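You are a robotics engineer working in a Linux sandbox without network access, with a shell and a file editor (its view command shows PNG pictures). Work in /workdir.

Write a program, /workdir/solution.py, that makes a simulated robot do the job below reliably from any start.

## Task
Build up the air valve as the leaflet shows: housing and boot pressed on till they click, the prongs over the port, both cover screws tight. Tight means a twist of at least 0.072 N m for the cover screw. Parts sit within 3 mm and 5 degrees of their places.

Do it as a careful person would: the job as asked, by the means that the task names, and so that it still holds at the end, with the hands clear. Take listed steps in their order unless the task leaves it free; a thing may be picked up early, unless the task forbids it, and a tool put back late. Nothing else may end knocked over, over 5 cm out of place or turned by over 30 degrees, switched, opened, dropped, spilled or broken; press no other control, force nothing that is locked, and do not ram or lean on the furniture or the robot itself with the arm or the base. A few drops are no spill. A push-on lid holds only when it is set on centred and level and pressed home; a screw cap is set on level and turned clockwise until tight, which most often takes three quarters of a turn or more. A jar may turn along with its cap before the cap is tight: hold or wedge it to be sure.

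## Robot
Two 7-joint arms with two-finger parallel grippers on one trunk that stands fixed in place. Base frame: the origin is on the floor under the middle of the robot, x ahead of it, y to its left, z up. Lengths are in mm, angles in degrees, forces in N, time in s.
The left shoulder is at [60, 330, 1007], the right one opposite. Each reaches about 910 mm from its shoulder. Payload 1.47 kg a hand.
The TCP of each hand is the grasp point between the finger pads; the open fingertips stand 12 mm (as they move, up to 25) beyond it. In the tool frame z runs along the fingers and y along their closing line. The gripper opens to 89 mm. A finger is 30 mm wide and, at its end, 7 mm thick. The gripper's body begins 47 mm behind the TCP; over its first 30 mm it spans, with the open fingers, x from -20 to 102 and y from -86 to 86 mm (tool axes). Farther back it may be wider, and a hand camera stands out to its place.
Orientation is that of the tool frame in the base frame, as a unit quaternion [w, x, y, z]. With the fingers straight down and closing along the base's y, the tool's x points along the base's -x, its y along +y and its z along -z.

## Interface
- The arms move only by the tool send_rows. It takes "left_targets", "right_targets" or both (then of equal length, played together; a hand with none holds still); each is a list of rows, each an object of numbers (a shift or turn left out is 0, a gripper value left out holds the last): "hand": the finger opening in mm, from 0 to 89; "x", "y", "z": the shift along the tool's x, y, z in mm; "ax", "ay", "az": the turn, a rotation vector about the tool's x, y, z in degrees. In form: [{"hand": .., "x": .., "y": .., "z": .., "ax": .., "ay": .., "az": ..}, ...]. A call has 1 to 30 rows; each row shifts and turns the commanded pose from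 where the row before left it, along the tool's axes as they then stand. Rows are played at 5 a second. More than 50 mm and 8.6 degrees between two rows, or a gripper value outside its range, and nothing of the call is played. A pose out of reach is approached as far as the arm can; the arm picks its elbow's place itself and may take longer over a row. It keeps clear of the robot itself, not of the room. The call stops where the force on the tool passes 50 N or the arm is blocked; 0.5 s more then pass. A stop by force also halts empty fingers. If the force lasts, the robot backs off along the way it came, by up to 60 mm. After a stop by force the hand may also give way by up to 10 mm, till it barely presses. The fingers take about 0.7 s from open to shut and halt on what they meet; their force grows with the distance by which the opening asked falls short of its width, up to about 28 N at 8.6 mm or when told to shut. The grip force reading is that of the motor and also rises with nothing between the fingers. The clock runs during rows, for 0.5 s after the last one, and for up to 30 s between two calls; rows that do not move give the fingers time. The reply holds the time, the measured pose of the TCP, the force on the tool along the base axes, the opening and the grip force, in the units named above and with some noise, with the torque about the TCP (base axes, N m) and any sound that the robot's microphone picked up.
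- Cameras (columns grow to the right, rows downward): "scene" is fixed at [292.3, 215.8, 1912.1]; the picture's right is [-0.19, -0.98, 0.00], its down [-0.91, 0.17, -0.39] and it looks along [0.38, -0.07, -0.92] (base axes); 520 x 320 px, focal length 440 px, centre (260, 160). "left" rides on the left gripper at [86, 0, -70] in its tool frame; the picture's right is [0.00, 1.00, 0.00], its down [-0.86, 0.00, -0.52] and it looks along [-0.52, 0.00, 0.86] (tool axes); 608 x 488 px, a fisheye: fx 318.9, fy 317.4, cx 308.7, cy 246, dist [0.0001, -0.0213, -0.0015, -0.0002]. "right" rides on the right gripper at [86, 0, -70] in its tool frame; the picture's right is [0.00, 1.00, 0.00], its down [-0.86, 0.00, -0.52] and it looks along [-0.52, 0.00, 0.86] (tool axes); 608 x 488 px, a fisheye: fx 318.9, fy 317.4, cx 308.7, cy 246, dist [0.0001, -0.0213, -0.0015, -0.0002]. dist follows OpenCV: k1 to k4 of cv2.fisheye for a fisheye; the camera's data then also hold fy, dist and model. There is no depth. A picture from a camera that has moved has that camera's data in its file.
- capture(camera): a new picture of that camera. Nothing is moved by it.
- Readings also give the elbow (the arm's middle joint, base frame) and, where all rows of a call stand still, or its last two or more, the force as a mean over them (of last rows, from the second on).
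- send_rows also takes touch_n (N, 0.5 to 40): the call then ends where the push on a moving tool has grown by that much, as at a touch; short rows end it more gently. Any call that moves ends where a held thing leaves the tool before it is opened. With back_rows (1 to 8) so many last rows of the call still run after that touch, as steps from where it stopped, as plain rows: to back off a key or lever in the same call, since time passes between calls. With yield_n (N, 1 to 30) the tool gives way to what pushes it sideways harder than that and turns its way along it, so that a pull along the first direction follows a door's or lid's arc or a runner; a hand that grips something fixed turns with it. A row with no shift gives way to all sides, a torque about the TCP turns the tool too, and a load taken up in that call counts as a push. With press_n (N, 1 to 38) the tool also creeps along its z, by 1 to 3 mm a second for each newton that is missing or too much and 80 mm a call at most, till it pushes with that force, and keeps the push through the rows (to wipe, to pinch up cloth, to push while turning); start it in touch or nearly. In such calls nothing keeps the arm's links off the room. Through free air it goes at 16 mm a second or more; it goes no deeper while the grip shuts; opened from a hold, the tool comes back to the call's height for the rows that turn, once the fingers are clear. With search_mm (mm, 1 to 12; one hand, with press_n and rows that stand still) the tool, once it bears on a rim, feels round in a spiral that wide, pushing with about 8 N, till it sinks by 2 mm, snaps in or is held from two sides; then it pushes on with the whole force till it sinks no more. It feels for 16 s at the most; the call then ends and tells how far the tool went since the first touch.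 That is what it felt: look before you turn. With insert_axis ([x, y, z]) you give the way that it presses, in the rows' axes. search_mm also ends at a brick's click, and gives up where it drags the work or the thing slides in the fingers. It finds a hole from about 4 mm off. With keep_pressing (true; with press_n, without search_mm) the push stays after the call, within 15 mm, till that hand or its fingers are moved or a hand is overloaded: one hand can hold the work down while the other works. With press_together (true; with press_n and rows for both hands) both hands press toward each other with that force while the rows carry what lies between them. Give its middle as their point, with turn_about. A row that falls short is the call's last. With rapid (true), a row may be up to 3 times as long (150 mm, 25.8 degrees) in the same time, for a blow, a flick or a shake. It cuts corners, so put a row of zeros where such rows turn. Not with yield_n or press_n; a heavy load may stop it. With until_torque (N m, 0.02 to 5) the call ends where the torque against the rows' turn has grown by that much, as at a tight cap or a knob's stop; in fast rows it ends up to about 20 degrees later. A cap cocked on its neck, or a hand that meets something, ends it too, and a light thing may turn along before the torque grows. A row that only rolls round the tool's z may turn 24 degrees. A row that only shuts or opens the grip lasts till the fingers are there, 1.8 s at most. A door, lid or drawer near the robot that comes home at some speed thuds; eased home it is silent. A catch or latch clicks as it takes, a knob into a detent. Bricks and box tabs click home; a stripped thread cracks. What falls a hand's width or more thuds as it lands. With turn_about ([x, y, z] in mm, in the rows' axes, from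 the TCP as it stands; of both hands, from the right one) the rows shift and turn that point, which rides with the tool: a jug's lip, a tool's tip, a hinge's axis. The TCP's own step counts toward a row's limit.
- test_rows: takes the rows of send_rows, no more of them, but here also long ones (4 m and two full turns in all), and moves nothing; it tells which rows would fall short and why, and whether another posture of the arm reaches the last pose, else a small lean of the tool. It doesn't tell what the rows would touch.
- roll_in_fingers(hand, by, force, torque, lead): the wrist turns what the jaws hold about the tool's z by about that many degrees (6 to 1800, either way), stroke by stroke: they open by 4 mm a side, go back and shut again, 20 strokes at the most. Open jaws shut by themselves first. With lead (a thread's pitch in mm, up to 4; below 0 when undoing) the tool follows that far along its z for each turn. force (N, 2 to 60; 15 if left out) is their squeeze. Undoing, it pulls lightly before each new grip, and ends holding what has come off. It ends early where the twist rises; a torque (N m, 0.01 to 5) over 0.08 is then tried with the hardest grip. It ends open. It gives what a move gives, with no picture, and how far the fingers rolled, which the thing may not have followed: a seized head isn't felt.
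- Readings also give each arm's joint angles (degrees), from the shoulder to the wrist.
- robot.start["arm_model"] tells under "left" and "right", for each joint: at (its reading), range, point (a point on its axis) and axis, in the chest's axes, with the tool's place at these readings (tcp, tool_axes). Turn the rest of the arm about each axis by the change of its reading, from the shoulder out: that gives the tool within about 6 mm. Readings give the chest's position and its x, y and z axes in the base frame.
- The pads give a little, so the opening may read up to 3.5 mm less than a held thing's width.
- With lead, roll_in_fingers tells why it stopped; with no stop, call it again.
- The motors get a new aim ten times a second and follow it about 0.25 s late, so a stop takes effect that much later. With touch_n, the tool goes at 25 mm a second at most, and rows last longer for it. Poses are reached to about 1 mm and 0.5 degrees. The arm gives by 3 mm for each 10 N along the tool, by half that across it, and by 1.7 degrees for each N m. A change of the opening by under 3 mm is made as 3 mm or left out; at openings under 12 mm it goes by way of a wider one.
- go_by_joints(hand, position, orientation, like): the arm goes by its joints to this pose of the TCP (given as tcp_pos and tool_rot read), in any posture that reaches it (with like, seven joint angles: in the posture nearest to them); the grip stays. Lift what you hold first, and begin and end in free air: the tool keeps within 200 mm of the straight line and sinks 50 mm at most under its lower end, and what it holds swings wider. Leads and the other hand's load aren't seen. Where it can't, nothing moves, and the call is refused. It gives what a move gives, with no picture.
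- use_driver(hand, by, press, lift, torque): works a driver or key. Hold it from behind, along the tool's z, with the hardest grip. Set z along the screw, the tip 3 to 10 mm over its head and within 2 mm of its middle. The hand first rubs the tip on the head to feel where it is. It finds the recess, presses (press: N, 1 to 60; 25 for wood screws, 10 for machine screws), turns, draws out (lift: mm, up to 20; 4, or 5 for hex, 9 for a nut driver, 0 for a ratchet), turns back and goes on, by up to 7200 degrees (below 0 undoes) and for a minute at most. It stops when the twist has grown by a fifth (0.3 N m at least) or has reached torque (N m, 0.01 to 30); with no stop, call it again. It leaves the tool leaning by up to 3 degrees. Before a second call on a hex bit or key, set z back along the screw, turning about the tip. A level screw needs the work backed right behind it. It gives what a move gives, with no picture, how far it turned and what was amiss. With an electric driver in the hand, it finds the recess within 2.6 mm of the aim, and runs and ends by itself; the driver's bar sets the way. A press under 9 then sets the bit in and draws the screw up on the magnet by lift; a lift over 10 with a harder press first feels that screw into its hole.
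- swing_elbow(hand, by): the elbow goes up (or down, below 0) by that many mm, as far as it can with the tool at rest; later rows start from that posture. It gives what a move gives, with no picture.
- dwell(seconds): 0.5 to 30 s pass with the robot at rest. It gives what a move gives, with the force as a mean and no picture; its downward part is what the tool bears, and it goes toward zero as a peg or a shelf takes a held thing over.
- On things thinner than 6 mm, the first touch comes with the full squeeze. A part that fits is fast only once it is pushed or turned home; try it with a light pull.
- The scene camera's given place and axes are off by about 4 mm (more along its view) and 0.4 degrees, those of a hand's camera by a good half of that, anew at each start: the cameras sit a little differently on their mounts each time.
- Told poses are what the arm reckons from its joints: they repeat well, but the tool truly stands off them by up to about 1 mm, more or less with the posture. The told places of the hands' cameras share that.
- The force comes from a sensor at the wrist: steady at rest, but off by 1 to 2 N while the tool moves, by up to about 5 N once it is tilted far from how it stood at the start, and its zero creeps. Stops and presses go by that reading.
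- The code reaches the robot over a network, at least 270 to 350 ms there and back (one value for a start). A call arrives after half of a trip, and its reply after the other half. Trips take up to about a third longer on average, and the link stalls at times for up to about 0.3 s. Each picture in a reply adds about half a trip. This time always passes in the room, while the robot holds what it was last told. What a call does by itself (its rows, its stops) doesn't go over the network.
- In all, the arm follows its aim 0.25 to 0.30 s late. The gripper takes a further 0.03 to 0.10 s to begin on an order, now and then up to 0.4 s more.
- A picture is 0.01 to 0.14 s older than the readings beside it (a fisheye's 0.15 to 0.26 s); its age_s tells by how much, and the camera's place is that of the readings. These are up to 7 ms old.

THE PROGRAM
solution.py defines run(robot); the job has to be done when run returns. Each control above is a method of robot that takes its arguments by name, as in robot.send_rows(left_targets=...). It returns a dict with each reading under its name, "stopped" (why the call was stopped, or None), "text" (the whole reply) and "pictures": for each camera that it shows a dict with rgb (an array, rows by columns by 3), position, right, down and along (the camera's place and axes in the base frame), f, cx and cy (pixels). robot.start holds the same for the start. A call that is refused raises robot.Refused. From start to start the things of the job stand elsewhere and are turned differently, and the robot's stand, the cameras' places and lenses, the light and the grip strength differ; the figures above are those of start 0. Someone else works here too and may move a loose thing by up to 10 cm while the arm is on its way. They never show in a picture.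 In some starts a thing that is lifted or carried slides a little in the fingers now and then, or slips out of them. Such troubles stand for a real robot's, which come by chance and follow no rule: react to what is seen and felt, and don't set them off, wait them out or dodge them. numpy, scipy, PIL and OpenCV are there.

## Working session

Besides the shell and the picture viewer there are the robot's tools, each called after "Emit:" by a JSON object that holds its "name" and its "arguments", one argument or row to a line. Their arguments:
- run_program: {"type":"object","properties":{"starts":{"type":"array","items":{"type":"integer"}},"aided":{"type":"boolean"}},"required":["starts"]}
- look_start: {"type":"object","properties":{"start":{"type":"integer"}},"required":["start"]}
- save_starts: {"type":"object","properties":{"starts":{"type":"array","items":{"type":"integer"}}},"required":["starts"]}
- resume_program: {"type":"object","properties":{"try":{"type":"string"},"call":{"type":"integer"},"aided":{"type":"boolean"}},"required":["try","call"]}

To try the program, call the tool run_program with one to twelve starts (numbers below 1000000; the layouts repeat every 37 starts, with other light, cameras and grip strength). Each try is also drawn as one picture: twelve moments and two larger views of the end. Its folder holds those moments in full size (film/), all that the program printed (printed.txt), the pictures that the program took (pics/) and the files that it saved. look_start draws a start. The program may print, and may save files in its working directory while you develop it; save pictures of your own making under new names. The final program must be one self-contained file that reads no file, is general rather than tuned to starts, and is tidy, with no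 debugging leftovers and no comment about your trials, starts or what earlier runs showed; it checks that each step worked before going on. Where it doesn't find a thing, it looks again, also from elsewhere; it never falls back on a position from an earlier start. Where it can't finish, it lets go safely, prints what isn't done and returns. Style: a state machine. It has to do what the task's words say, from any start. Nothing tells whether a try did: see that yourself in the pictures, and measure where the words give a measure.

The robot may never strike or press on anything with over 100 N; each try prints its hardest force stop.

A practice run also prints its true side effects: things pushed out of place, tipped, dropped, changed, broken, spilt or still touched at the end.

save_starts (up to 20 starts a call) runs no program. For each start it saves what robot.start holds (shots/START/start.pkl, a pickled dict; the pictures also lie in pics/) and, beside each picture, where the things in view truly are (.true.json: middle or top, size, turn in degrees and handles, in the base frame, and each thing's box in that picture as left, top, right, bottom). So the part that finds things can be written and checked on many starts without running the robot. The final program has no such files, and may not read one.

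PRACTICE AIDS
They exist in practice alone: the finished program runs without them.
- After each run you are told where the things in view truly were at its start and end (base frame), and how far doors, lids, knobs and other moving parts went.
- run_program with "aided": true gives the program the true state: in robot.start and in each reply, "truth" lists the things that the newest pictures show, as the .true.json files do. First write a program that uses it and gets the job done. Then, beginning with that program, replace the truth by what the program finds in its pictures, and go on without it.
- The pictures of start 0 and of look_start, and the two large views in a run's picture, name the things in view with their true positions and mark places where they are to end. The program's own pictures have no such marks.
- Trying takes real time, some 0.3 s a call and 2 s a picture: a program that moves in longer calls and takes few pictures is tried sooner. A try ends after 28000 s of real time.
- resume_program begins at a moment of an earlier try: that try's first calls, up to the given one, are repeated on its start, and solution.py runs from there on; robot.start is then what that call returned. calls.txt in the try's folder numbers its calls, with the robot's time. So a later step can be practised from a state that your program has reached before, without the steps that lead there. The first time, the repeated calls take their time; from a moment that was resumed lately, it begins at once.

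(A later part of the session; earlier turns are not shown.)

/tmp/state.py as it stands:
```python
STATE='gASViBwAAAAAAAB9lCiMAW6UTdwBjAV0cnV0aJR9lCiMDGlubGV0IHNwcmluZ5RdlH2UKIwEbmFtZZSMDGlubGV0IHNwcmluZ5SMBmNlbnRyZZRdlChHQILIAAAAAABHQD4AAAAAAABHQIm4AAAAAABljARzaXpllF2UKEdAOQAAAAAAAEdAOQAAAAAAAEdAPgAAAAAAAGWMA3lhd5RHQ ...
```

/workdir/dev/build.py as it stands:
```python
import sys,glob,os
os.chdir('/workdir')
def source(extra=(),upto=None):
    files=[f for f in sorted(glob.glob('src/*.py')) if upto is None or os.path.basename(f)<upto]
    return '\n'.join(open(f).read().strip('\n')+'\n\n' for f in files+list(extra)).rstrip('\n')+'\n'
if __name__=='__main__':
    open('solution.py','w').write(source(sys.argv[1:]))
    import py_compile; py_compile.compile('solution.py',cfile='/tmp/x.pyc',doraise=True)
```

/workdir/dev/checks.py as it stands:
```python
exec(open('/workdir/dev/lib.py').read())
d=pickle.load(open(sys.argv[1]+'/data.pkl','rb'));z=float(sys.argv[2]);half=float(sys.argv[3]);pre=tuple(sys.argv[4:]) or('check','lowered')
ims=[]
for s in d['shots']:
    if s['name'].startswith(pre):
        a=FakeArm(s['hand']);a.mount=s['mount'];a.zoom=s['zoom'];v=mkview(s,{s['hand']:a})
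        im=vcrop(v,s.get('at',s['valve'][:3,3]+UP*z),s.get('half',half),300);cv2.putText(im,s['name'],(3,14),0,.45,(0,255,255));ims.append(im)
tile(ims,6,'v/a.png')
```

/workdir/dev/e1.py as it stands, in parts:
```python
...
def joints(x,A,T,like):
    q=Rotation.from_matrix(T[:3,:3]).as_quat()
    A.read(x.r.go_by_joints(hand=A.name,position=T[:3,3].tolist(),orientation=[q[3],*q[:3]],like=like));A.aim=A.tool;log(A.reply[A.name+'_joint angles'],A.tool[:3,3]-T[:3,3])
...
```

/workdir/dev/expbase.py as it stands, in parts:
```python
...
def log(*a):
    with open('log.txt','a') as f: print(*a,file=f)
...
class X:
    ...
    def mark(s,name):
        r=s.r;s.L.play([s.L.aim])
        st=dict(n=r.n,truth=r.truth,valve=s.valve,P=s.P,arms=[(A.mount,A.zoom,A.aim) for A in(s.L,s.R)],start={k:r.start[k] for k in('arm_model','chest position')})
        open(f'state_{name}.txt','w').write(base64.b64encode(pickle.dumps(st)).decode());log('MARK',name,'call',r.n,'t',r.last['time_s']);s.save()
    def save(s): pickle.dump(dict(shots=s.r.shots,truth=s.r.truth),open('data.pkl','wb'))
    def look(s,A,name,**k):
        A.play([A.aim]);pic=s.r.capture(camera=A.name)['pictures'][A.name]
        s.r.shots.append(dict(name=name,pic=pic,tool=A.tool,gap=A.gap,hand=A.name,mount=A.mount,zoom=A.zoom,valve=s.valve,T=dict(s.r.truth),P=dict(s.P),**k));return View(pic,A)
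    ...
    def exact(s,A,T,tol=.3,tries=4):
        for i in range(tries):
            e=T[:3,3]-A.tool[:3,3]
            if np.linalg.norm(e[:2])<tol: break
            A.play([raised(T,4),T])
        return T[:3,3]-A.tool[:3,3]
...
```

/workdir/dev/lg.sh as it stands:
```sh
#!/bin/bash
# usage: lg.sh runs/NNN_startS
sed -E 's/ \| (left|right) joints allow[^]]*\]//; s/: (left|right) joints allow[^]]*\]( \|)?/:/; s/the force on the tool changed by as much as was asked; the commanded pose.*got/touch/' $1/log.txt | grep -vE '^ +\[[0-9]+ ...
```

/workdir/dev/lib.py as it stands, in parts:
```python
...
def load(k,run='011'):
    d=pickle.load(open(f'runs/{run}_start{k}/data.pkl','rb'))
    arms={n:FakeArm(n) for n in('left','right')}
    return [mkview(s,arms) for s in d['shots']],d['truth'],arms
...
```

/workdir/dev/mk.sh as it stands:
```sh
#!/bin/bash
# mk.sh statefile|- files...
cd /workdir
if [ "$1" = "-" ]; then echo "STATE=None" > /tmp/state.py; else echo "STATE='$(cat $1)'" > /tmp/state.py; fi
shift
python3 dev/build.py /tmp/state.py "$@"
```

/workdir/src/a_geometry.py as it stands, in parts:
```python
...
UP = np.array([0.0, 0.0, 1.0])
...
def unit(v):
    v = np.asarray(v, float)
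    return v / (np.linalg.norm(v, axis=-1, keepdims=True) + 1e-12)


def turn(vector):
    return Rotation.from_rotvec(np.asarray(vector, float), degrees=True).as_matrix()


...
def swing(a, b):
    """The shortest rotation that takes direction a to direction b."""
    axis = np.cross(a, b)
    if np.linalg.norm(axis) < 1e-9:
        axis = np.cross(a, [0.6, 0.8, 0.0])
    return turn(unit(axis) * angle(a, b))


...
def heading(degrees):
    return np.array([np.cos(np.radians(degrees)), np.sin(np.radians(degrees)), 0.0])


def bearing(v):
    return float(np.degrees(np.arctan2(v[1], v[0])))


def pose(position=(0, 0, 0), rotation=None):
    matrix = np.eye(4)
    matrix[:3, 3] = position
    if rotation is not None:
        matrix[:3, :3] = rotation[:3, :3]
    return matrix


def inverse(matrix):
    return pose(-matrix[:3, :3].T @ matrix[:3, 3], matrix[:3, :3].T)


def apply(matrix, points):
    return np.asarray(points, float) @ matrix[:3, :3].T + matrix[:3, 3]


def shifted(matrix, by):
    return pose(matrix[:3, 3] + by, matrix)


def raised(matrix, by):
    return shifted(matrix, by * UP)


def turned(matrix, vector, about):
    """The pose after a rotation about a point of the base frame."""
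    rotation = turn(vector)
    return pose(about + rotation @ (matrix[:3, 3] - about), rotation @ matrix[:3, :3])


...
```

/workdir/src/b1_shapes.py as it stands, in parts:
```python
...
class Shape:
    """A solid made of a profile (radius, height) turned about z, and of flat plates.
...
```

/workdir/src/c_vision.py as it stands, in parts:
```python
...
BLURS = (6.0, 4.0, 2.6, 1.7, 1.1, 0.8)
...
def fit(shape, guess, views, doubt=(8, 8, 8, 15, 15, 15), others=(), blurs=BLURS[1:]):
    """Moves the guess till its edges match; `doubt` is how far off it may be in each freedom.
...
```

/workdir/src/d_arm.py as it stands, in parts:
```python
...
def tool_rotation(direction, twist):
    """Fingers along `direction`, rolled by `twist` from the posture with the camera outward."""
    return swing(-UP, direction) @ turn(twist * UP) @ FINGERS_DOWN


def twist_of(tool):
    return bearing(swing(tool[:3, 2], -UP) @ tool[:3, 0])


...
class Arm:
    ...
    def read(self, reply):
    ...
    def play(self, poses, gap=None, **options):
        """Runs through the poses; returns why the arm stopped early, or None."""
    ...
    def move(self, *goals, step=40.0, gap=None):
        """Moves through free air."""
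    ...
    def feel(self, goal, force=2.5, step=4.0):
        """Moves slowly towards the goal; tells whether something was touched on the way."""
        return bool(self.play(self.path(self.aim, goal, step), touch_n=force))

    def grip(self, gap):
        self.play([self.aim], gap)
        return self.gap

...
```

Emit:
{"name": "resume_program", "arguments": {
  "try": "018_start35",
  "call": 476,
  "aided": true
}}

```text
start 35: the program crashed; ended at 941 s after 22 calls; force stops 0; side effects: av driver is still touched; picture: runs/024_start35/film.png
truly, at the start (base frame, mm): inlet spring middle [741.0, 264.0, 755.0], turned 26.0 degrees; inlet poppet middle [497.0, 18.0, 770.0], turned 29.0 degrees; fibre gasket middle [540.0, 345.0, 761.0], turned -90.0 degrees; piston spring middle [605.0, 289.0, 770.0], turned 175.0 degrees; valve piston middle [632.0, 415.0, 763.0], turned -118.0 degrees; rubber buffer middle [657.0, -222.0, 759.0], turned -90.0 degrees; thrust ring middle [657.0, -288.0, 762.0], turned -90.0 degrees; top cover middle [643.0, -120.0, 767.0], turned -90.0 degrees; plunger middle [595.0, -222.0, 771.0], turned -90.0 degrees; piston housing middle [637.0, 195.0, 780.0], turned -90.0 degrees; dust boot middle [605.0, -360.0, 750.0], turned -33.0 degrees; cross screwdriver middle [520.0, -195.0, 767.0], turned -90.0 degrees; mounted air valve middle [593.0, 30.0, 802.0], turned -90.0 degrees; valve board middle [595.0, 30.0, 752.0], turned -90.0 degrees
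truly, at the end (base frame, mm): valve piston middle [600.0, 31.0, 888.0], turned -156.0 degrees; thrust ring middle [600.0, 31.0, 905.0], turned -56.0 degrees; top cover middle [593.0, 29.0, 912.0], turned -90.0 degrees; plunger middle [595.0, -222.0, 771.0], turned -90.0 degrees; piston housing middle [597.0, 30.0, 872.0], turned -90.0 degrees; cover screw middle [602.0, 77.0, 900.0], turned 98.0 degrees; cover screw middle [709.0, 106.0, 743.0], turned 0.0 degrees; dust boot middle [605.0, -360.0, 750.0], turned -33.0 degrees; cross screwdriver middle [520.0, -194.0, 1027.0], turned -90.0 degrees; mounted air valve middle [593.0, 30.0, 802.0], turned -90.0 degrees; valve board middle [595.0, 30.0, 752.0], turned -90.0 degrees
Traceback (most recent call last):
  File "solution.py", line 827, in run
    T=pose([540,-60,1130],tool_rotation(heading(60),60));joints(x,R,T,[20,10,0,120,40,-55,-20])
                                                         ~~~~~~^^^^^^^^^^^^^^^^^^^^^^^^^^^^^^^^
  File "solution.py", line 816, in joints
    A.read(x.r.go_by_joints(hand=A.name,position=T[:3,3].tolist(),orientation=[q[3],*q[:3]],like=like));A.aim=A.tool;log(A.reply[A.name+'_joint angles'],A.tool[:3,3]-T[:3,3])
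           ~~~~~~~~~~~~~~~~^^^^^^^^^^^^^^^^^^^^^^^^^^^^^^^^^^^^^^^^^^^^^^^^^^^^^^^^^^^^^^^^^^^^^^^^^^^
  File "solution.py", line 646, in g
    d=f(**k);s.n+=1;s.note(d)
Refused: it found no way there; nothing moved
```

```bash
cd /workdir; dev/lg.sh runs/024_start35 200; python3 dev/checks.py runs/024_start35 60 30
```

```text
      [477] roll_in_fingers: fingers rolled: 1.0 | strokes: 2 | stopped: the twist at the wrist rose to the torque asked for
rolled {'by': 720, 'lead': 0.7, 'torque': 0.078} [-0.4  -0.08 31.19] -14.931948133663388 [-0.3  0.3 -0.8] [-0.08 -0.02 -0.03] 14.7 904.1 ['stopped', 'text', 'time_s', 'chest position', 'chest axes', '
   screws [(array([-0.4 , -0.18,  0.69]), 0, 98.0), (array([ 106.6 ,   28.82, -156.31]), 80, 0.0)] [(array([-7.08, -1.6 , 62.59]), -90.0)]
   screws [(array([-0.4 , -0.18,  0.69]), 0, 98.0), (array([ 106.6 ,   28.82, -156.31]), 80, 0.0)] [(array([-7.08, -1.6 , 62.59]), -90.0)]
screw [-0.46 -0.23 -7.19] 0.43519007567835016
False 33.1
```

View /workdir/v/a.png

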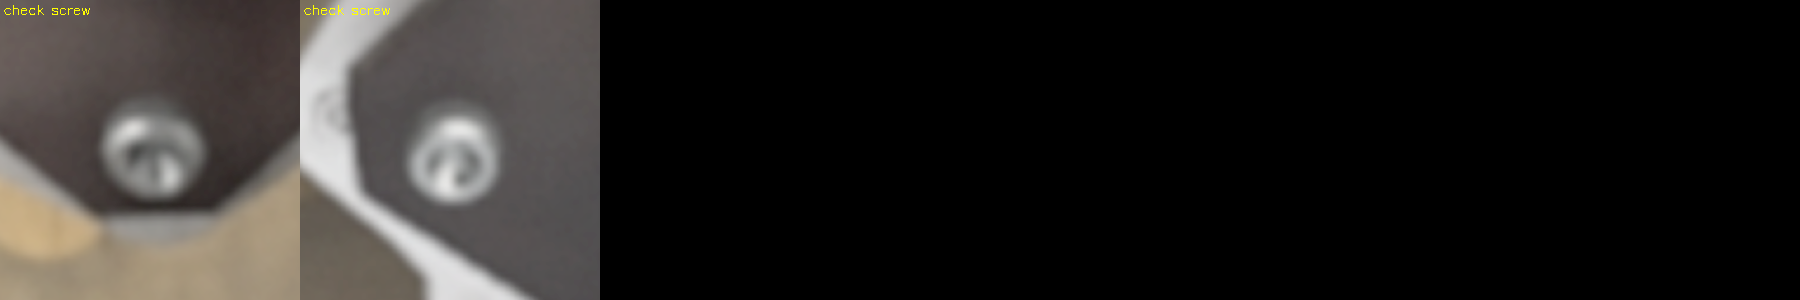

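```bash
cd /workdir; python3 - <<'E'
s=open('dev/e1.py').read()
s=s.replace("T=pose([540,-60,1130],tool_rotation(heading(60),60));joints(x,R,T,[20,10,0,120,40,-55,-20])",
"""R.move(pose([520,-150,1080],tool_rotation(-UP,22)));x.mark('lifted')
        for lean,j6,pos in((0,70,[520,-150,1080]),(30,30,[560,-135,1100]),(60,-10,[600,-120,1130]),(90,-45,[620,-110,1130])):
            try: joints(x,R,pose(pos,tool_rotation(turn(np.cross(heading(22),UP)*lean)@-UP,22)),[22,-10,0,110,0,j6,0])
            except robot.Refused as e: log('refused',lean)
        T=pose([540,-60,1130],tool_rotation(heading(90),90));R.move(T);log(R.reply['right_joint angles'])""")
open('dev/e1.py','w').write(s)
E
dev/mk.sh runs/018_start35/state_rolled.txt dev/expbase.py dev/e1.py
```

```text
(no output)
```

Emit:
{"name": "resume_program", "arguments": {
  "try": "018_start35",
  "call": 476,
  "aided": true
}}

```text
start 35: the program crashed; ended at 968 s after 35 calls; force stops 0; side effects: av driver is still touched; picture: runs/025_start35/film.png
truly, at the start (base frame, mm): inlet spring middle [741.0, 264.0, 755.0], turned 26.0 degrees; inlet poppet middle [497.0, 18.0, 770.0], turned 29.0 degrees; fibre gasket middle [540.0, 345.0, 761.0], turned -90.0 degrees; piston spring middle [605.0, 289.0, 770.0], turned 175.0 degrees; valve piston middle [632.0, 415.0, 763.0], turned -118.0 degrees; rubber buffer middle [657.0, -222.0, 759.0], turned -90.0 degrees; thrust ring middle [657.0, -288.0, 762.0], turned -90.0 degrees; top cover middle [643.0, -120.0, 767.0], turned -90.0 degrees; plunger middle [595.0, -222.0, 771.0], turned -90.0 degrees; piston housing middle [637.0, 195.0, 780.0], turned -90.0 degrees; dust boot middle [605.0, -360.0, 750.0], turned -33.0 degrees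; cross screwdriver middle [520.0, -195.0, 767.0], turned -90.0 degrees; mounted air valve middle [593.0, 30.0, 802.0], turned -90.0 degrees; valve board middle [595.0, 30.0, 752.0], turned -90.0 degrees
truly, at the end (base frame, mm): valve piston middle [600.0, 31.0, 888.0], turned -156.0 degrees; top cover middle [593.0, 29.0, 912.0], turned -90.0 degrees; plunger middle [595.0, -222.0, 771.0], turned -90.0 degrees; piston housing middle [597.0, 30.0, 872.0], turned -90.0 degrees; cover screw middle [602.0, 77.0, 900.0], turned 98.0 degrees; cross screwdriver middle [603.0, 68.0, 1050.0], turned -113.0 degrees; mounted air valve middle [593.0, 30.0, 802.0], turned -90.0 degrees; valve board middle [595.0, 30.0, 752.0], turned -90.0 degrees; valve leaflet middle [884.0, 27.0, 873.0], turned -88.0 degrees
Traceback (most recent call last):
  File "solution.py", line 835, in run
    d=unit(heading(b)-UP*1.3);Rr=tool_rotation(d,b);go(A,pose(hole+UP*45-Rr@[20,0,110],Rr),1000,89);V.append(x.look(A,'check tip',at=hole+UP*45,half=45))
                                                    ~~^^^^^^^^^^^^^^^^^^^^^^^^^^^^^^^^^^^^^^^^^^^^^
  File "solution.py", line 659, in go
    A.move(pose([*T[:2,3],max(z,T[2,3])],T),T,gap=gap)
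    ~~~~~~^^^^^^^^^^^^^^^^^^^^^^^^^^^^^^^^^^^^^^^^^^^^
  File "solution.py", line 597, in move
    raise Trouble(f"the {self.name} hand fell short")
<run_path>.Trouble: the left hand fell short
```

```bash
cd /workdir; dev/lg.sh runs/025_start35 200 | tail -n +5; python3 dev/checks.py runs/025_start35 60 30
```

```text
screw [ 0.06  0.14 -8.12] 0.4336083126301781
False 33.1
MARK lifted call 499 t 944.4
refused 0
[22.6, -10.7, -1.4, 118.2, 0.2, 42.5, -0.8] [ 0.2 -0.7 -0.2]
[33.2, -10.9, -14.0, 132.6, -15.7, -2.1, 12.2] [ 0.6 -0.4 -0.1]
refused 90
[116.4, -81.5, -77.5, 122.5, 4.4, 30.4, -78.6]
```

View /workdir/v/a.png

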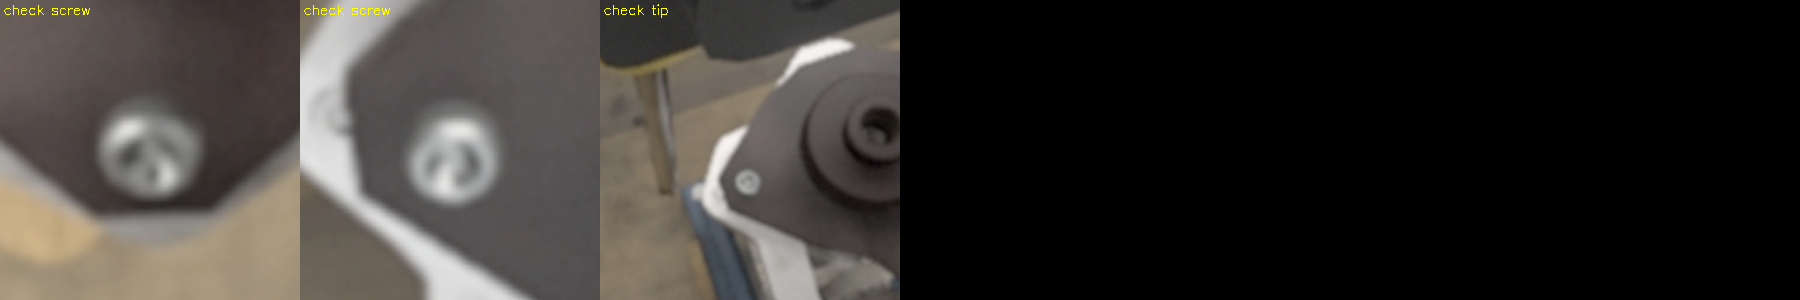

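View /workdir/runs/025_start35/film.png

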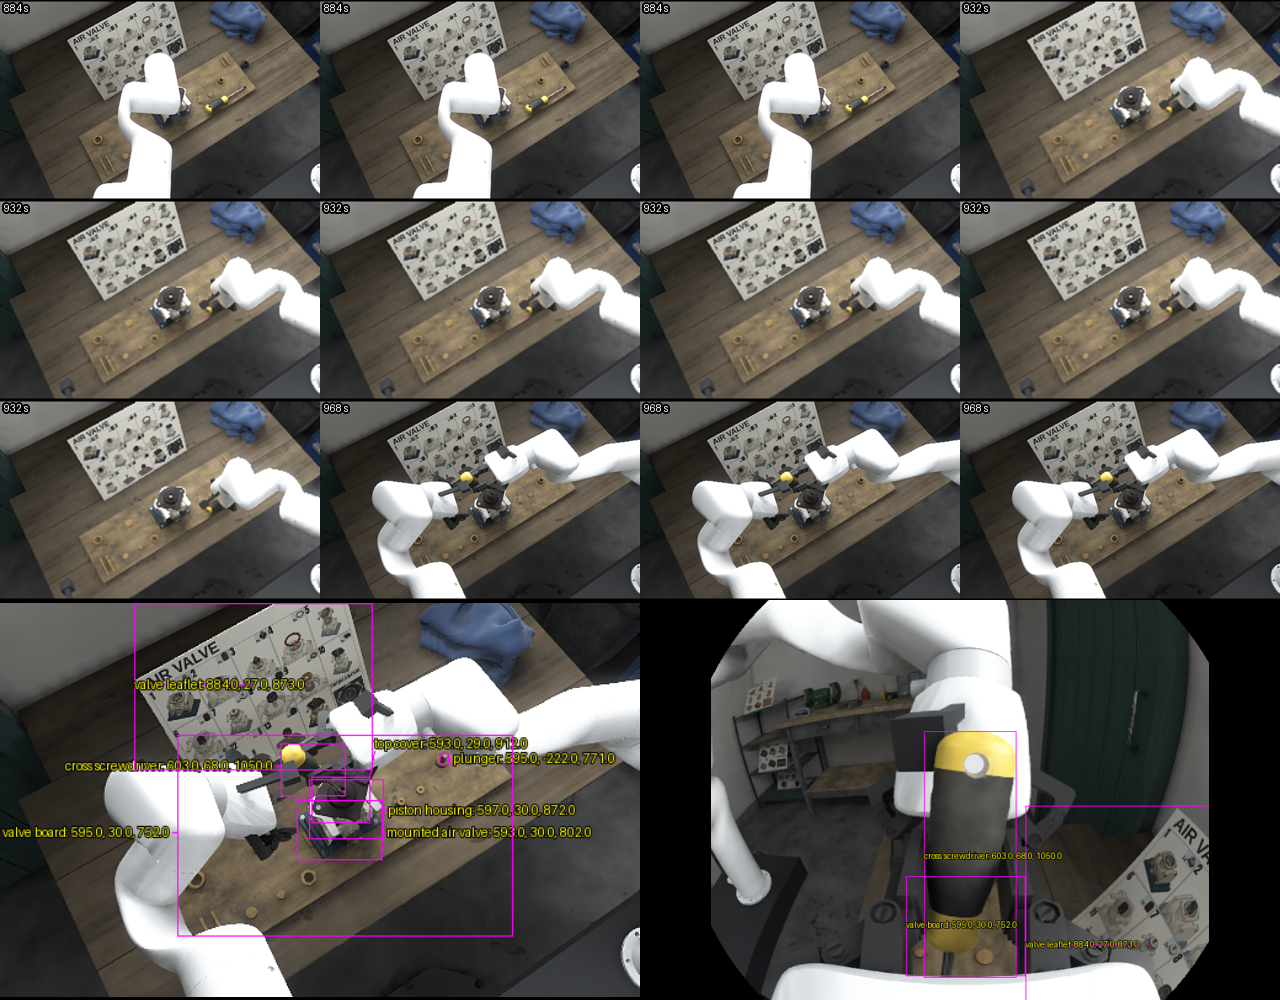

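```bash
cd /workdir; cat runs/025_start35/log.txt | tail -5 | cut -c1-400; python3 - <<'E'
import pickle
d=pickle.load(open('runs/025_start35/data.pkl','rb'));print(d['truth']['cross screwdriver'])
E
```

```text
refused 0
[22.6, -10.7, -1.4, 118.2, 0.2, 42.5, -0.8] [ 0.2 -0.7 -0.2]
[33.2, -10.9, -14.0, 132.6, -15.7, -2.1, 12.2] [ 0.6 -0.4 -0.1]
refused 90
[116.4, -81.5, -77.5, 122.5, 4.4, 30.4, -78.6]
[{'name': 'cross screwdriver', 'centre': [603.0, 68.0, 1050.0], 'size': [204.0, 34.0, 31.0], 'yaw': -113.0, 'tilt': 64, 'foot_top_z': [951.0, 1149.0], 'handles': [[613.0, 92.0, 1100.0]]}]
```

```bash
cd /workdir; cat > dev/e1.py <<'E'
DRV=Shape([(0,0),(1,0),(2.5,5),(2.5,70),(0,70)],step=1.5)
def joints(x,A,T,like):
    q=Rotation.from_matrix(T[:3,:3]).as_quat()
    A.read(x.r.go_by_joints(hand=A.name,position=T[:3,3].tolist(),orientation=[q[3],*q[:3]],like=like));A.aim=A.tool;log(A.reply[A.name+'_joint angles'],A.tool[:3,3]-T[:3,3])
def run(robot):
    x=X(robot,STATE);A=x.L;R=x.R
    try:
        hole=x.P['hole']
        for lean,j6,pos in((30,30,[560,-135,1100]),(60,-10,[600,-120,1130])):
            joints(x,R,pose(pos,tool_rotation(turn(np.cross(heading(22),UP)*lean)@-UP,22)),[22,-10,0,110,0,j6,0])
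        T=pose([540,-60,1130],tool_rotation(heading(90),90));R.move(T);log(R.reply['right_joint angles'])
        T=pose(hole+UP*(147+40)-[0,14,0],T);R.move(raised(T,40),T)
        G=R.tool@pose([-147,0,14],turn([0,90,0]));V=[]
        for b in(-75,5):
            d=unit(heading(b)-UP*1.1);Rr=tool_rotation(d,b);T=pose(hole+UP*45-Rr@[20,0,150],Rr)
            A.move(pose([420,300,1100],A.aim),T);V.append(x.look(A,'check tip',at=hole+UP*45,half=45))
        p,q=fit(DRV,G,V,doubt=(5,5,5,3,3,3),blurs=BLURS);x.P['drv']=inverse(R.tool)@p;log('driver',x.P['drv'][:3,3],x.P['drv'][:3,2],q.mean(),x.r.truth['cross screwdriver'])
        x.mark('driver')
        for b in(70,50,30,10,-10,10,40,70,100):
            T=turned(R.aim,UP*(b-bearing(R.aim[:3,2])),hole);R.move(T);log(b,R.reply['right_joint angles'],R.torque)
    finally: x.save()
E
dev/mk.sh runs/025_start35/state_lifted.txt dev/expbase.py dev/e1.py
```

```text
(no output)
```

Emit:
{"name": "resume_program", "arguments": {
  "try": "025_start35",
  "call": 499,
  "aided": true
}}

```text
start 35: the program crashed; ended at 978 s after 14 calls; force stops 0; side effects: av driver is still touched; picture: runs/026_start35/film.png
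truly, at the start (base frame, mm): inlet spring middle [741.0, 264.0, 755.0], turned 26.0 degrees; inlet poppet middle [497.0, 18.0, 770.0], turned 29.0 degrees; fibre gasket middle [540.0, 345.0, 761.0], turned -90.0 degrees; piston spring middle [605.0, 289.0, 770.0], turned 175.0 degrees; valve piston middle [632.0, 415.0, 763.0], turned -118.0 degrees; rubber buffer middle [657.0, -222.0, 759.0], turned -90.0 degrees; thrust ring middle [657.0, -288.0, 762.0], turned -90.0 degrees; top cover middle [643.0, -120.0, 767.0], turned -90.0 degrees; plunger middle [595.0, -222.0, 771.0], turned -90.0 degrees; piston housing middle [637.0, 195.0, 780.0], turned -90.0 degrees; dust boot middle [605.0, -360.0, 750.0], turned -33.0 degrees; cross screwdriver middle [520.0, -195.0, 767.0], turned -90.0 degrees; mounted air valve middle [593.0, 30.0, 802.0], turned -90.0 degrees; valve board middle [595.0, 30.0, 752.0], turned -90.0 degrees
truly, at the end (base frame, mm): top cover middle [593.0, 29.0, 912.0], turned -90.0 degrees; plunger middle [595.0, -222.0, 771.0], turned -90.0 degrees; piston housing middle [597.0, 30.0, 872.0], turned -90.0 degrees; cover screw middle [602.0, 77.0, 900.0], turned 98.0 degrees; cover screw middle [709.0, 106.0, 743.0], turned 0.0 degrees; dust boot middle [605.0, -360.0, 750.0], turned -33.0 degrees; cross screwdriver middle [611.0, 65.0, 1039.0], turned -73.0 degrees; mounted air valve middle [593.0, 30.0, 802.0], turned -90.0 degrees; valve board middle [595.0, 30.0, 752.0], turned -90.0 degrees; valve leaflet middle [884.0, 27.0, 873.0], turned -88.0 degrees
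Traceback (most recent call last):
  File "solution.py", line 832, in run
    T=turned(R.aim,UP*(b-bearing(R.aim[:3,2])),hole);R.move(T);log(b,R.reply['right_joint angles'],R.torque)
                                                     ~~~~~~^^^
  File "solution.py", line 597, in move
    raise Trouble(f"the {self.name} hand fell short")
<run_path>.Trouble: the right hand fell short
```

```bash
cd /workdir; dev/lg.sh runs/026_start35 300; python3 dev/checks.py runs/026_start35 60 30
```

```text
[22.6, -10.6, -1.4, 118.0, 0.2, 42.6, -0.9] [ 0.  -0.5  0. ]
[33.7, -11.1, -14.1, 132.8, -14.0, -2.0, 10.7] [-0.2 -0.5 -0.1]
[116.5, -82.0, -77.5, 122.5, 3.5, 30.1, -78.2]
driver [-152.14   -1.68   22.24] [1.   0.01 0.  ] 0.3470647221316212 [{'name': 'cross screwdriver', 'centre': [602.0, 79.0, 1041.0], 'size': [204.0, 34.0, 31.0], 'yaw': 32.0, 'tilt': 90, 'foot_top_z': [939.0, 1144.0], 'handles': [[601.0, 79.0, 1098.0]]}]
MARK driver call 510 t 971.0
70 [140.9, -78.7, -85.7, 120.0, 1.7, -11.1, -79.5] [ 0.29 -0.1   0.31]
50 [150.2, -70.5, -88.8, 124.6, 6.8, -44.0, -75.7] [ 0.21 -0.14  0.33]
```

View /workdir/v/a.png

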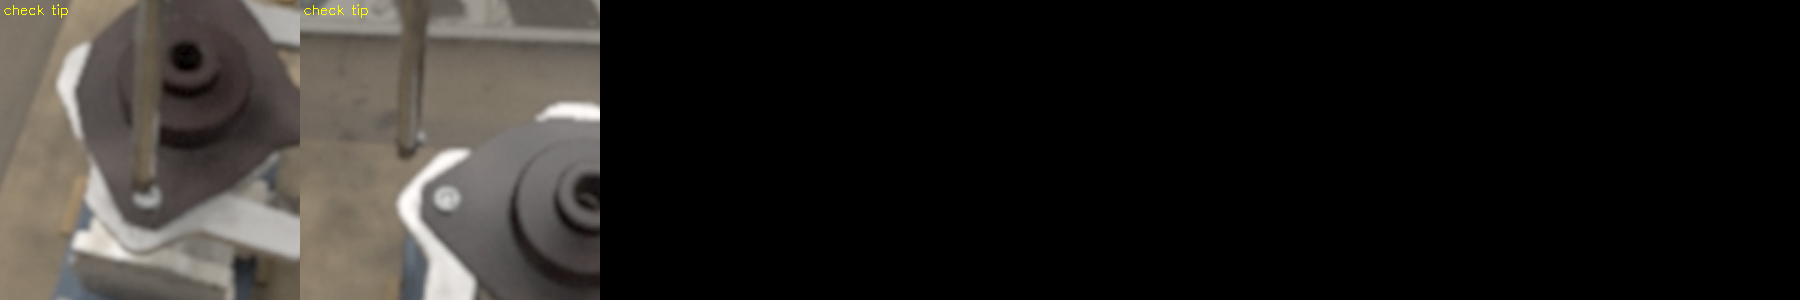

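```bash
cd /workdir; cat > dev/e1.py <<'E'
def run(robot):
    x=X(robot,STATE);A=x.L;R=x.R
    try:
        hole=x.P['hole'];head=hole+[0.0,-0.2,9.5];tip=np.array([-147,0,16.3])
        def at(b,z):
            Rr=tool_rotation(heading(b),b);return pose(head+UP*z-Rr@tip,Rr)
        def yaw():
            x.look(A,'check tip',at=head+UP*4,half=14);t=x.r.truth['cross screwdriver'][0];log('    yaw',x.r.truth['cover screw'][0]['yaw'],x.r.truth['cover screw'][0]['centre'],t['centre'],t['yaw'],t['tilt'],t['foot_top_z'])
        R.move(at(90,25));R.move(at(108,20),step=10);R.move(at(108,4));log(R.reply['right_joint angles'],x.exact(R,at(108,4)));yaw()
        log(R.feel(at(108,-6),2,1),apply(R.tool,tip)-head);yaw()
        tq=0.06
        for i in range(14):
            b=bearing(R.tool[:3,2]);R.play([R.aim]*2,press_n=9,insert_axis=[-1,0,0]);t0=R.torque.copy()
            d=x.r.send_rows(right_targets=[dict(ax=-1.5)]*10,turn_about=tip.tolist(),press_n=9,insert_axis=[-1,0,0],until_torque=tq);R.read(d);R.aim=R.tool
            log(round(tq,2),bool(d['stopped']),'bearing',round(bearing(R.tool[:3,2]),1),apply(R.tool,tip)-head,R.force,t0,R.torque);yaw()
            if d['stopped']: tq+=0.03
            if bearing(R.tool[:3,2])<48: break
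        x.mark('driven')
    finally: x.save()
E
dev/mk.sh runs/026_start35/state_driver.txt dev/expbase.py dev/e1.py
```

```text
(no output)
```

Emit:
{"name": "resume_program", "arguments": {
  "try": "026_start35",
  "call": 510,
  "aided": true
}}

```text
start 35: the program ran to its end; ended at 1039 s after 53 calls; force stops 0; side effects: av driver is still touched; picture: runs/027_start35/film.png
truly, at the start (base frame, mm): inlet spring middle [741.0, 264.0, 755.0], turned 26.0 degrees; inlet poppet middle [497.0, 18.0, 770.0], turned 29.0 degrees; fibre gasket middle [540.0, 345.0, 761.0], turned -90.0 degrees; piston spring middle [605.0, 289.0, 770.0], turned 175.0 degrees; valve piston middle [632.0, 415.0, 763.0], turned -118.0 degrees; rubber buffer middle [657.0, -222.0, 759.0], turned -90.0 degrees; thrust ring middle [657.0, -288.0, 762.0], turned -90.0 degrees; top cover middle [643.0, -120.0, 767.0], turned -90.0 degrees; plunger middle [595.0, -222.0, 771.0], turned -90.0 degrees; piston housing middle [637.0, 195.0, 780.0], turned -90.0 degrees; dust boot middle [605.0, -360.0, 750.0], turned -33.0 degrees; cross screwdriver middle [520.0, -195.0, 767.0], turned -90.0 degrees; mounted air valve middle [593.0, 30.0, 802.0], turned -90.0 degrees; valve board middle [595.0, 30.0, 752.0], turned -90.0 degrees
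truly, at the end (base frame, mm): top cover middle [594.0, 29.0, 912.0], turned -90.0 degrees; plunger middle [595.0, -222.0, 771.0], turned -90.0 degrees; piston housing middle [597.0, 30.0, 872.0], turned -90.0 degrees; cover screw middle [603.0, 77.0, 900.0], turned 98.0 degrees; cover screw middle [709.0, 106.0, 743.0], turned 0.0 degrees; dust boot middle [605.0, -360.0, 750.0], turned -33.0 degrees; cross screwdriver middle [600.0, 73.0, 1007.0], turned 110.0 degrees; mounted air valve middle [594.0, 30.0, 802.0], turned -90.0 degrees; valve board middle [595.0, 30.0, 752.0], turned -90.0 degrees; valve leaflet middle [884.0, 27.0, 873.0], turned -88.0 degrees
```

```bash
cd /workdir; dev/lg.sh runs/027_start35 200 | grep -v "the torque grew"; python3 dev/checks.py runs/027_start35 60 30
```

```text
[152.0, -86.3, -86.9, 80.6, 0.4, 55.3, -85.5] [ 0.04 -0.23  0.21]
    yaw 98.0 [602.0, 77.0, 900.0] [602.0, 76.0, 1015.0] 77.0 90 [913.0, 1117.0]
      [520] send_rows: stopped in row 10 (right hand): touch
True [-0.69  0.3  -4.01]
    yaw 98.0 [602.0, 77.0, 900.0] [602.0, 76.0, 1007.0] 80.0 90 [905.0, 1109.0]
0.06 True bearing 105.3 [-0.8   1.44 -4.03] [ 1.  -0.7 -0.4] [0.19 0.11 0.17] [0.11 0.06 0.16]
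    yaw 98.0 [602.0, 77.0, 900.0] [602.0, 76.0, 1007.0] 65.0 91 [905.0, 1109.0]
0.09 True bearing 98.9 [-0.71  2.12 -3.97] [ 0.9 -0.5 -0.5] [0.13 0.18 0.19] [0.13 0.08 0.17]
    yaw 98.0 [602.0, 77.0, 900.0] [601.0, 76.0, 1007.0] 57.0 90 [905.0, 1109.0]
0.12 True bearing 93.3 [-0.69  3.17 -3.76] [ 1.7 -0.5 -0.4] [0.18 0.17 0.15] [0.21 0.01 0.25]
    yaw 98.0 [602.0, 77.0, 900.0] [601.0, 76.0, 1007.0] 76.0 91 [905.0, 1109.0]
0.15 False bearing 78.2 [-0.22  4.44 -3.95] [ 1.3 -1.8  8. ] [0.24 0.11 0.25] [0.38 0.02 0.34]
    yaw 98.0 [603.0, 77.0, 900.0] [600.0, 76.0, 1007.0] 80.0 91 [905.0, 1109.0]
0.15 True bearing 72.7 [-0.08  4.65 -4.2 ] [ 2.6 -0.9 -1.7] [0.4  0.02 0.31] [ 0.3  -0.11  0.36]
    yaw 98.0 [603.0, 77.0, 900.0] [600.0, 76.0, 1007.0] 91.0 91 [905.0, 1109.0]
0.18 False bearing 57.6 [ 0.61  5.16 -4.04] [ 1.8 -1.5  7.1] [ 0.33 -0.02  0.34] [ 0.51 -0.22  0.38]
    yaw 98.0 [603.0, 77.0, 900.0] [599.0, 75.0, 1007.0] 101.0 91 [904.0, 1109.0]
0.18 True bearing 55.9 [ 1.21  5.27 -3.94] [ 2.8 -0.8 -1.3] [ 0.44 -0.2   0.41] [ 0.27 -0.21  0.36]
    yaw 98.0 [603.0, 77.0, 900.0] [599.0, 75.0, 1007.0] 104.0 91 [905.0, 1109.0]
0.21 True bearing 55.1 [ 2.14  5.89 -3.95] [ 3.3 -1.2 -0.9] [ 0.26 -0.11  0.38] [ 0.31 -0.18  0.43]
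    yaw 98.0 [603.0, 77.0, 900.0] [599.0, 75.0, 1007.0] 100.0 91 [905.0, 1109.0]
0.24 True bearing 52.7 [ 3.48  6.41 -3.81] [ 3.6 -1.9 -2.2] [ 0.18 -0.02  0.45] [ 0.34 -0.21  0.5 ]
    yaw 98.0 [603.0, 77.0, 900.0] [599.0, 75.0, 1007.0] 98.0 91 [904.0, 1110.0]
0.27 True bearing 45.6 [ 4.74  5.98 -3.9 ] [ 5.4 -1.5 -1.4] [ 0.16 -0.08  0.54] [ 0.29 -0.3   0.47]
    yaw 98.0 [603.0, 77.0, 900.0] [600.0, 73.0, 1007.0] 111.0 91 [904.0, 1110.0]
MARK driven call 563 t 1038.6
```

View /workdir/v/a.png

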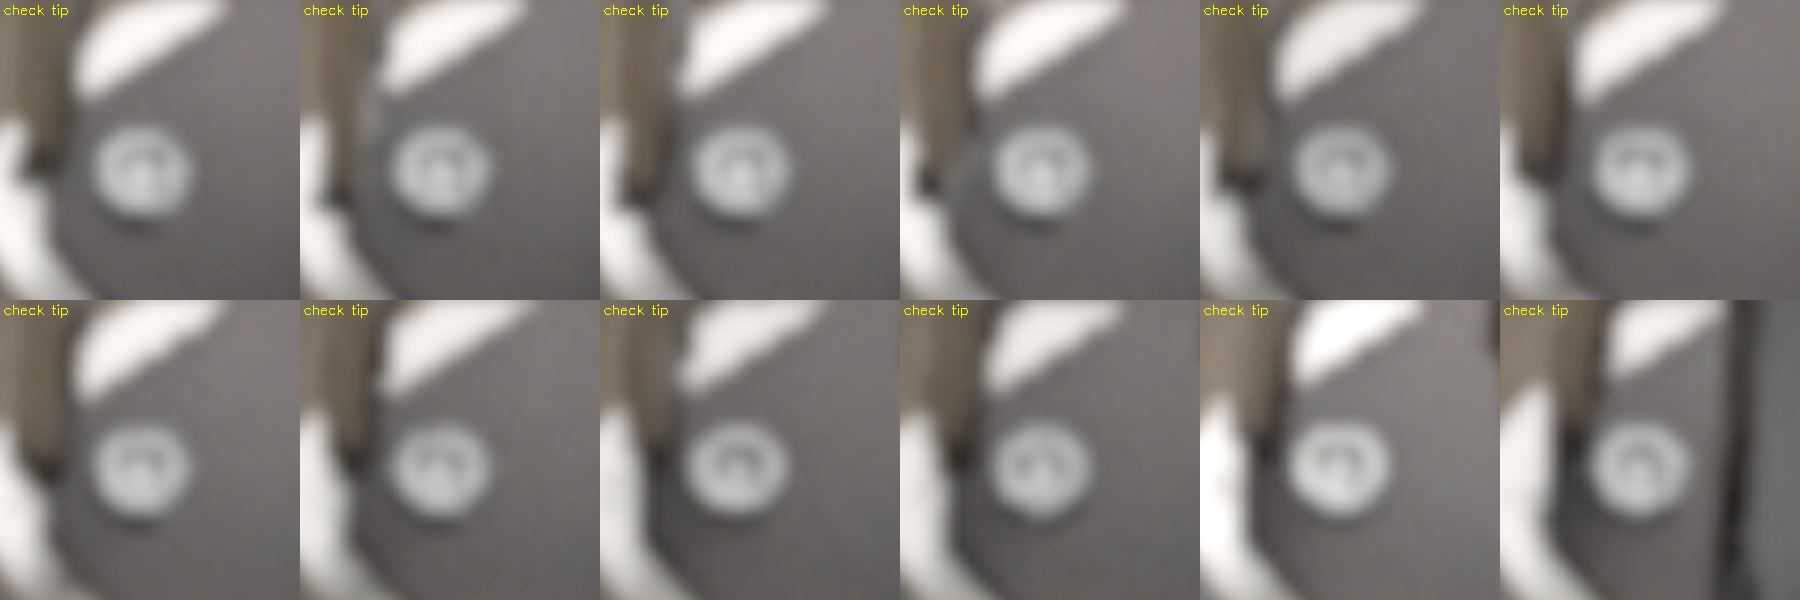

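```bash
cd /workdir; cat > dev/e1.py <<'E'
DRV=Shape([(0,0),(1,0),(2.5,5),(2.5,70),(0,70)],step=1.5)
def run(robot):
    x=X(robot,STATE);A=x.L;R=x.R
    try:
        hole=x.P['hole'];head=hole+[0.0,-0.2,9.5];tip=np.array([-147,-1.7,22.2])
        A.move(pose([380,380,1120],A.aim));A.move(pose([400,330,1130],tool_rotation(-UP,70)))
        R.move(pose([520,63,1086],R.aim));R.move(pose([520,135,1000],R.aim))
        top=apply(R.tool,[57,0,15]);T=pose(top-UP*7,tool_rotation(-UP,90));A.move(raised(T,70),gap=55);A.move(raised(T,45));log(A.feel(T,3),A.grip(0),A.force)
        G=inverse(A.tool)@R.tool@pose(tip,turn([0,90,0]));R.grip(60);R.move(shifted(R.aim,[0,-70,10]));R.move(shifted(R.aim,[-30,-130,60]))
        log(G[:3,3],G[:3,2])
        def at(b,z):
            Rr=tool_rotation(-UP,b)@swing(G[:3,2],-UP);return pose(head+UP*z-Rr@G[:3,3],Rr)
        A.move(raised(A.aim,110));A.move(at(60,25));V=[]
        V.append(x.look(A,'check tip',at=head+UP*25,half=35))
        d=unit(heading(100)-UP*.9);Rr=tool_rotation(d,90);R.move(pose(head+UP*45-Rr@[20,0,170],Rr));V.append(x.look(R,'check tip',at=head+UP*25,half=35))
        p,q=fit(DRV,A.tool@G,V,doubt=(4,4,.3,2,2,2),blurs=BLURS);G=inverse(A.tool)@p;log(G[:3,3],G[:3,2],q.mean());x.P['G']=G
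        A.move(at(60,5));x.exact(A,at(60,5));x.look(R,'check tip',at=head+UP*4,half=14);x.look(A,'check tip',at=head+UP*4,half=14);x.mark('aimed')
        for tq in(.06,.08,.1,.12,.15):
            d=x.r.use_driver(hand='left',by=200,press=10,torque=tq);A.read(d);A.aim=A.tool
            x.look(R,'check tip',at=head+UP*4,half=14);log(tq,'yaw',x.r.truth['cover screw'][0]['yaw'],(A.tool@G)[:3,3]-head,twist_of(A.tool),A.torque,A.force)
            A.play([raised(A.aim,5)]);A.move(at(60,5))
    finally: x.save()
E
dev/mk.sh runs/026_start35/state_driver.txt dev/expbase.py dev/e1.py
```

```text
(no output)
```

Emit:
{"name": "resume_program", "arguments": {
  "try": "026_start35",
  "call": 510,
  "aided": true
}}

```text
start 35: the program crashed; ended at 1015 s after 29 calls; force stops 0; side effects: av driver is still touched; picture: runs/028_start35/film.png
truly, at the start (base frame, mm): inlet spring middle [741.0, 264.0, 755.0], turned 26.0 degrees; inlet poppet middle [497.0, 18.0, 770.0], turned 29.0 degrees; fibre gasket middle [540.0, 345.0, 761.0], turned -90.0 degrees; piston spring middle [605.0, 289.0, 770.0], turned 175.0 degrees; valve piston middle [632.0, 415.0, 763.0], turned -118.0 degrees; rubber buffer middle [657.0, -222.0, 759.0], turned -90.0 degrees; thrust ring middle [657.0, -288.0, 762.0], turned -90.0 degrees; top cover middle [643.0, -120.0, 767.0], turned -90.0 degrees; plunger middle [595.0, -222.0, 771.0], turned -90.0 degrees; piston housing middle [637.0, 195.0, 780.0], turned -90.0 degrees; dust boot middle [605.0, -360.0, 750.0], turned -33.0 degrees; cross screwdriver middle [520.0, -195.0, 767.0], turned -90.0 degrees; mounted air valve middle [593.0, 30.0, 802.0], turned -90.0 degrees; valve board middle [595.0, 30.0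, 752.0], turned -90.0 degrees
truly, at the end (base frame, mm): valve piston middle [600.0, 31.0, 888.0], turned -156.0 degrees; top cover middle [593.0, 29.0, 912.0], turned -90.0 degrees; plunger middle [595.0, -222.0, 771.0], turned -90.0 degrees; piston housing middle [597.0, 30.0, 872.0], turned -90.0 degrees; cover screw middle [602.0, 77.0, 900.0], turned 98.0 degrees; cover screw middle [709.0, 106.0, 743.0], turned 0.0 degrees; dust boot middle [605.0, -360.0, 750.0], turned -33.0 degrees; cross screwdriver middle [600.0, 73.0, 1016.0], turned -121.0 degrees; mounted air valve middle [593.0, 30.0, 802.0], turned -90.0 degrees; valve board middle [595.0, 30.0, 752.0], turned -90.0 degrees; valve leaflet middle [884.0, 27.0, 873.0], turned -88.0 degrees
Traceback (most recent call last):
  File "solution.py", line 831, in run
    d=x.r.use_driver(hand='left',by=200,press=10,torque=tq);A.read(d);A.aim=A.tool
  File "solution.py", line 646, in g
    d=f(**k);s.n+=1;s.note(d)
Refused: null is not a number from 0 to 20
```

```bash
cd /workdir; dev/lg.sh runs/028_start35 300 | grep -v "the torque grew"; python3 dev/checks.py runs/028_start35 60 30
```

```text
False 33.6 [-2.6  0.7 -0.5]
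[  7.93  -0.6  197.37] [-0. -0. -1.]
[  9.86   1.03 197.3 ] [-0.06 -0.01 -1.  ] 0.5372854275452126
MARK aimed call 538 t 1014.4
```

View /workdir/v/a.png

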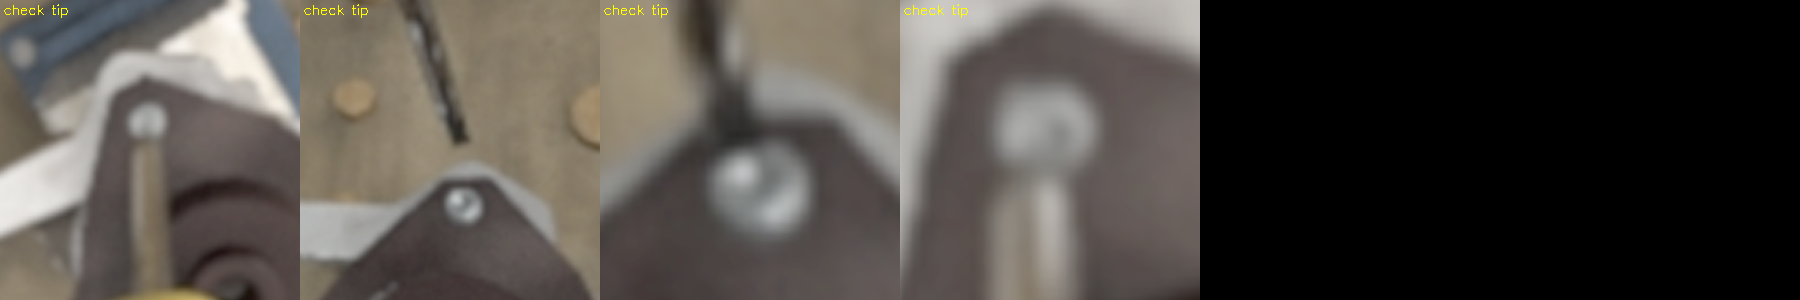

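```bash
cd /workdir; cat > dev/e1.py <<'E'
def run(robot):
    x=X(robot,STATE);A=x.L;R=x.R
    try:
        hole=x.P['hole'];head=hole+[0.0,-0.2,9.5];G=x.P['G']
        def at(b,z):
            Rr=tool_rotation(-UP,b);return pose(head+UP*z-Rr@G[:3,3],Rr)
        A.move(at(60,5));x.exact(A,at(60,5))
        for tq in(.05,.07,.09,.11,.14,.18):
            d=x.r.use_driver(hand='left',by=200,press=10,torque=tq,lift=4);A.read(d);A.aim=A.tool
            x.look(R,'check tip',at=head+UP*4,half=14);log(tq,'yaw',x.r.truth['cover screw'][0]['yaw'],(A.tool@G)[:3,3]-head,twist_of(A.tool),A.torque,A.force,A.reply['time_s'])
            A.play([raised(A.aim,5)]);A.move(at(60,5))
    finally: x.save()
E
dev/mk.sh runs/028_start35/state_aimed.txt dev/expbase.py dev/e1.py
```

```text
(no output)
```

Emit:
{"name": "resume_program", "arguments": {
  "try": "028_start35",
  "call": 538,
  "aided": true
}}

```text
start 35: the program ran to its end; ended at 1129 s after 31 calls; force stops 0; side effects: av driver is still touched; picture: runs/029_start35/film.png
truly, at the start (base frame, mm): inlet spring middle [741.0, 264.0, 755.0], turned 26.0 degrees; inlet poppet middle [497.0, 18.0, 770.0], turned 29.0 degrees; fibre gasket middle [540.0, 345.0, 761.0], turned -90.0 degrees; piston spring middle [605.0, 289.0, 770.0], turned 175.0 degrees; valve piston middle [632.0, 415.0, 763.0], turned -118.0 degrees; rubber buffer middle [657.0, -222.0, 759.0], turned -90.0 degrees; thrust ring middle [657.0, -288.0, 762.0], turned -90.0 degrees; top cover middle [643.0, -120.0, 767.0], turned -90.0 degrees; plunger middle [595.0, -222.0, 771.0], turned -90.0 degrees; piston housing middle [637.0, 195.0, 780.0], turned -90.0 degrees; dust boot middle [605.0, -360.0, 750.0],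 turned -33.0 degrees; cross screwdriver middle [520.0, -195.0, 767.0], turned -90.0 degrees; mounted air valve middle [593.0, 30.0, 802.0], turned -90.0 degrees; valve board middle [595.0, 30.0, 752.0], turned -90.0 degrees
truly, at the end (base frame, mm): valve piston middle [600.0, 31.0, 888.0], turned -156.0 degrees; top cover middle [593.0, 29.0, 912.0], turned -90.0 degrees; plunger middle [595.0, -222.0, 771.0], turned -90.0 degrees; piston housing middle [597.0, 30.0, 872.0], turned -90.0 degrees; cover screw middle [603.0, 76.0, 900.0], turned 39.0 degrees; cover screw middle [709.0, 106.0, 743.0], turned 0.0 degrees; dust boot middle [605.0, -360.0, 750.0], turned -33.0 degrees; cross screwdriver middle [596.0, 69.0, 1016.0], turned -4.0 degrees; mounted air valve middle [593.0, 30.0, 802.0], turned -90.0 degrees; valve board middle [595.0, 30.0, 752.0], turned -90.0 degrees; valve leaflet middle [884.0, 27.0, 873.0], turned -88.0 degrees
```

```bash
cd /workdir; dev/lg.sh runs/029_start35 400 | grep -v "the torque grew"; python3 dev/checks.py runs/029_start35 60 30
```

```text
      [540] use_driver: turned: 0.0 | stopped: the twist has grown
0.05 yaw 86.0 [-0.78 -0.53 -2.75] -12.629768848898411 [-0.1  -0.04 -0.03] [-0.1  0.6 -0.2] 1037.2
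      [545] use_driver: turned: 0.0 | stopped: the twist has grown
0.07 yaw 78.0 [ 0.15 -1.47 -2.55] -22.73227570168866 [-0.08 -0.03 -0.02] [ 0.   0.7 -0.6] 1056.8
      [550] use_driver: turned: 80.0 | stopped: the twist has grown
0.09 yaw 70.0 [-0.31 -1.76 -2.64] -29.796374508640042 [-0.11 -0.07 -0.03] [ 0.3  0.6 -0.8] 1076.2
      [555] use_driver: turned: 0.0 | stopped: the twist has grown
0.11 yaw 60.0 [ 1.57 -0.61 -2.65] 50.310744867736695 [-0.13  0.06 -0.01] [-0.1  0.5 -0.9] 1095.0
      [560] use_driver: turned: 4.0 | stopped: the twist has grown
0.14 yaw 49.0 [ 1.35 -0.83 -2.73] 40.02499301249744 [-0.14  0.04 -0.01] [ 0.4  0.3 -0.1] 1109.2
      [565] use_driver: turned: 4.0 | stopped: the twist has grown
0.18 yaw 39.0 [ 0.6  -1.45 -2.85] 29.07301841616135 [-0.12  0.   -0.01] [ 0.1  0.4 -0.7] 1124.3
```

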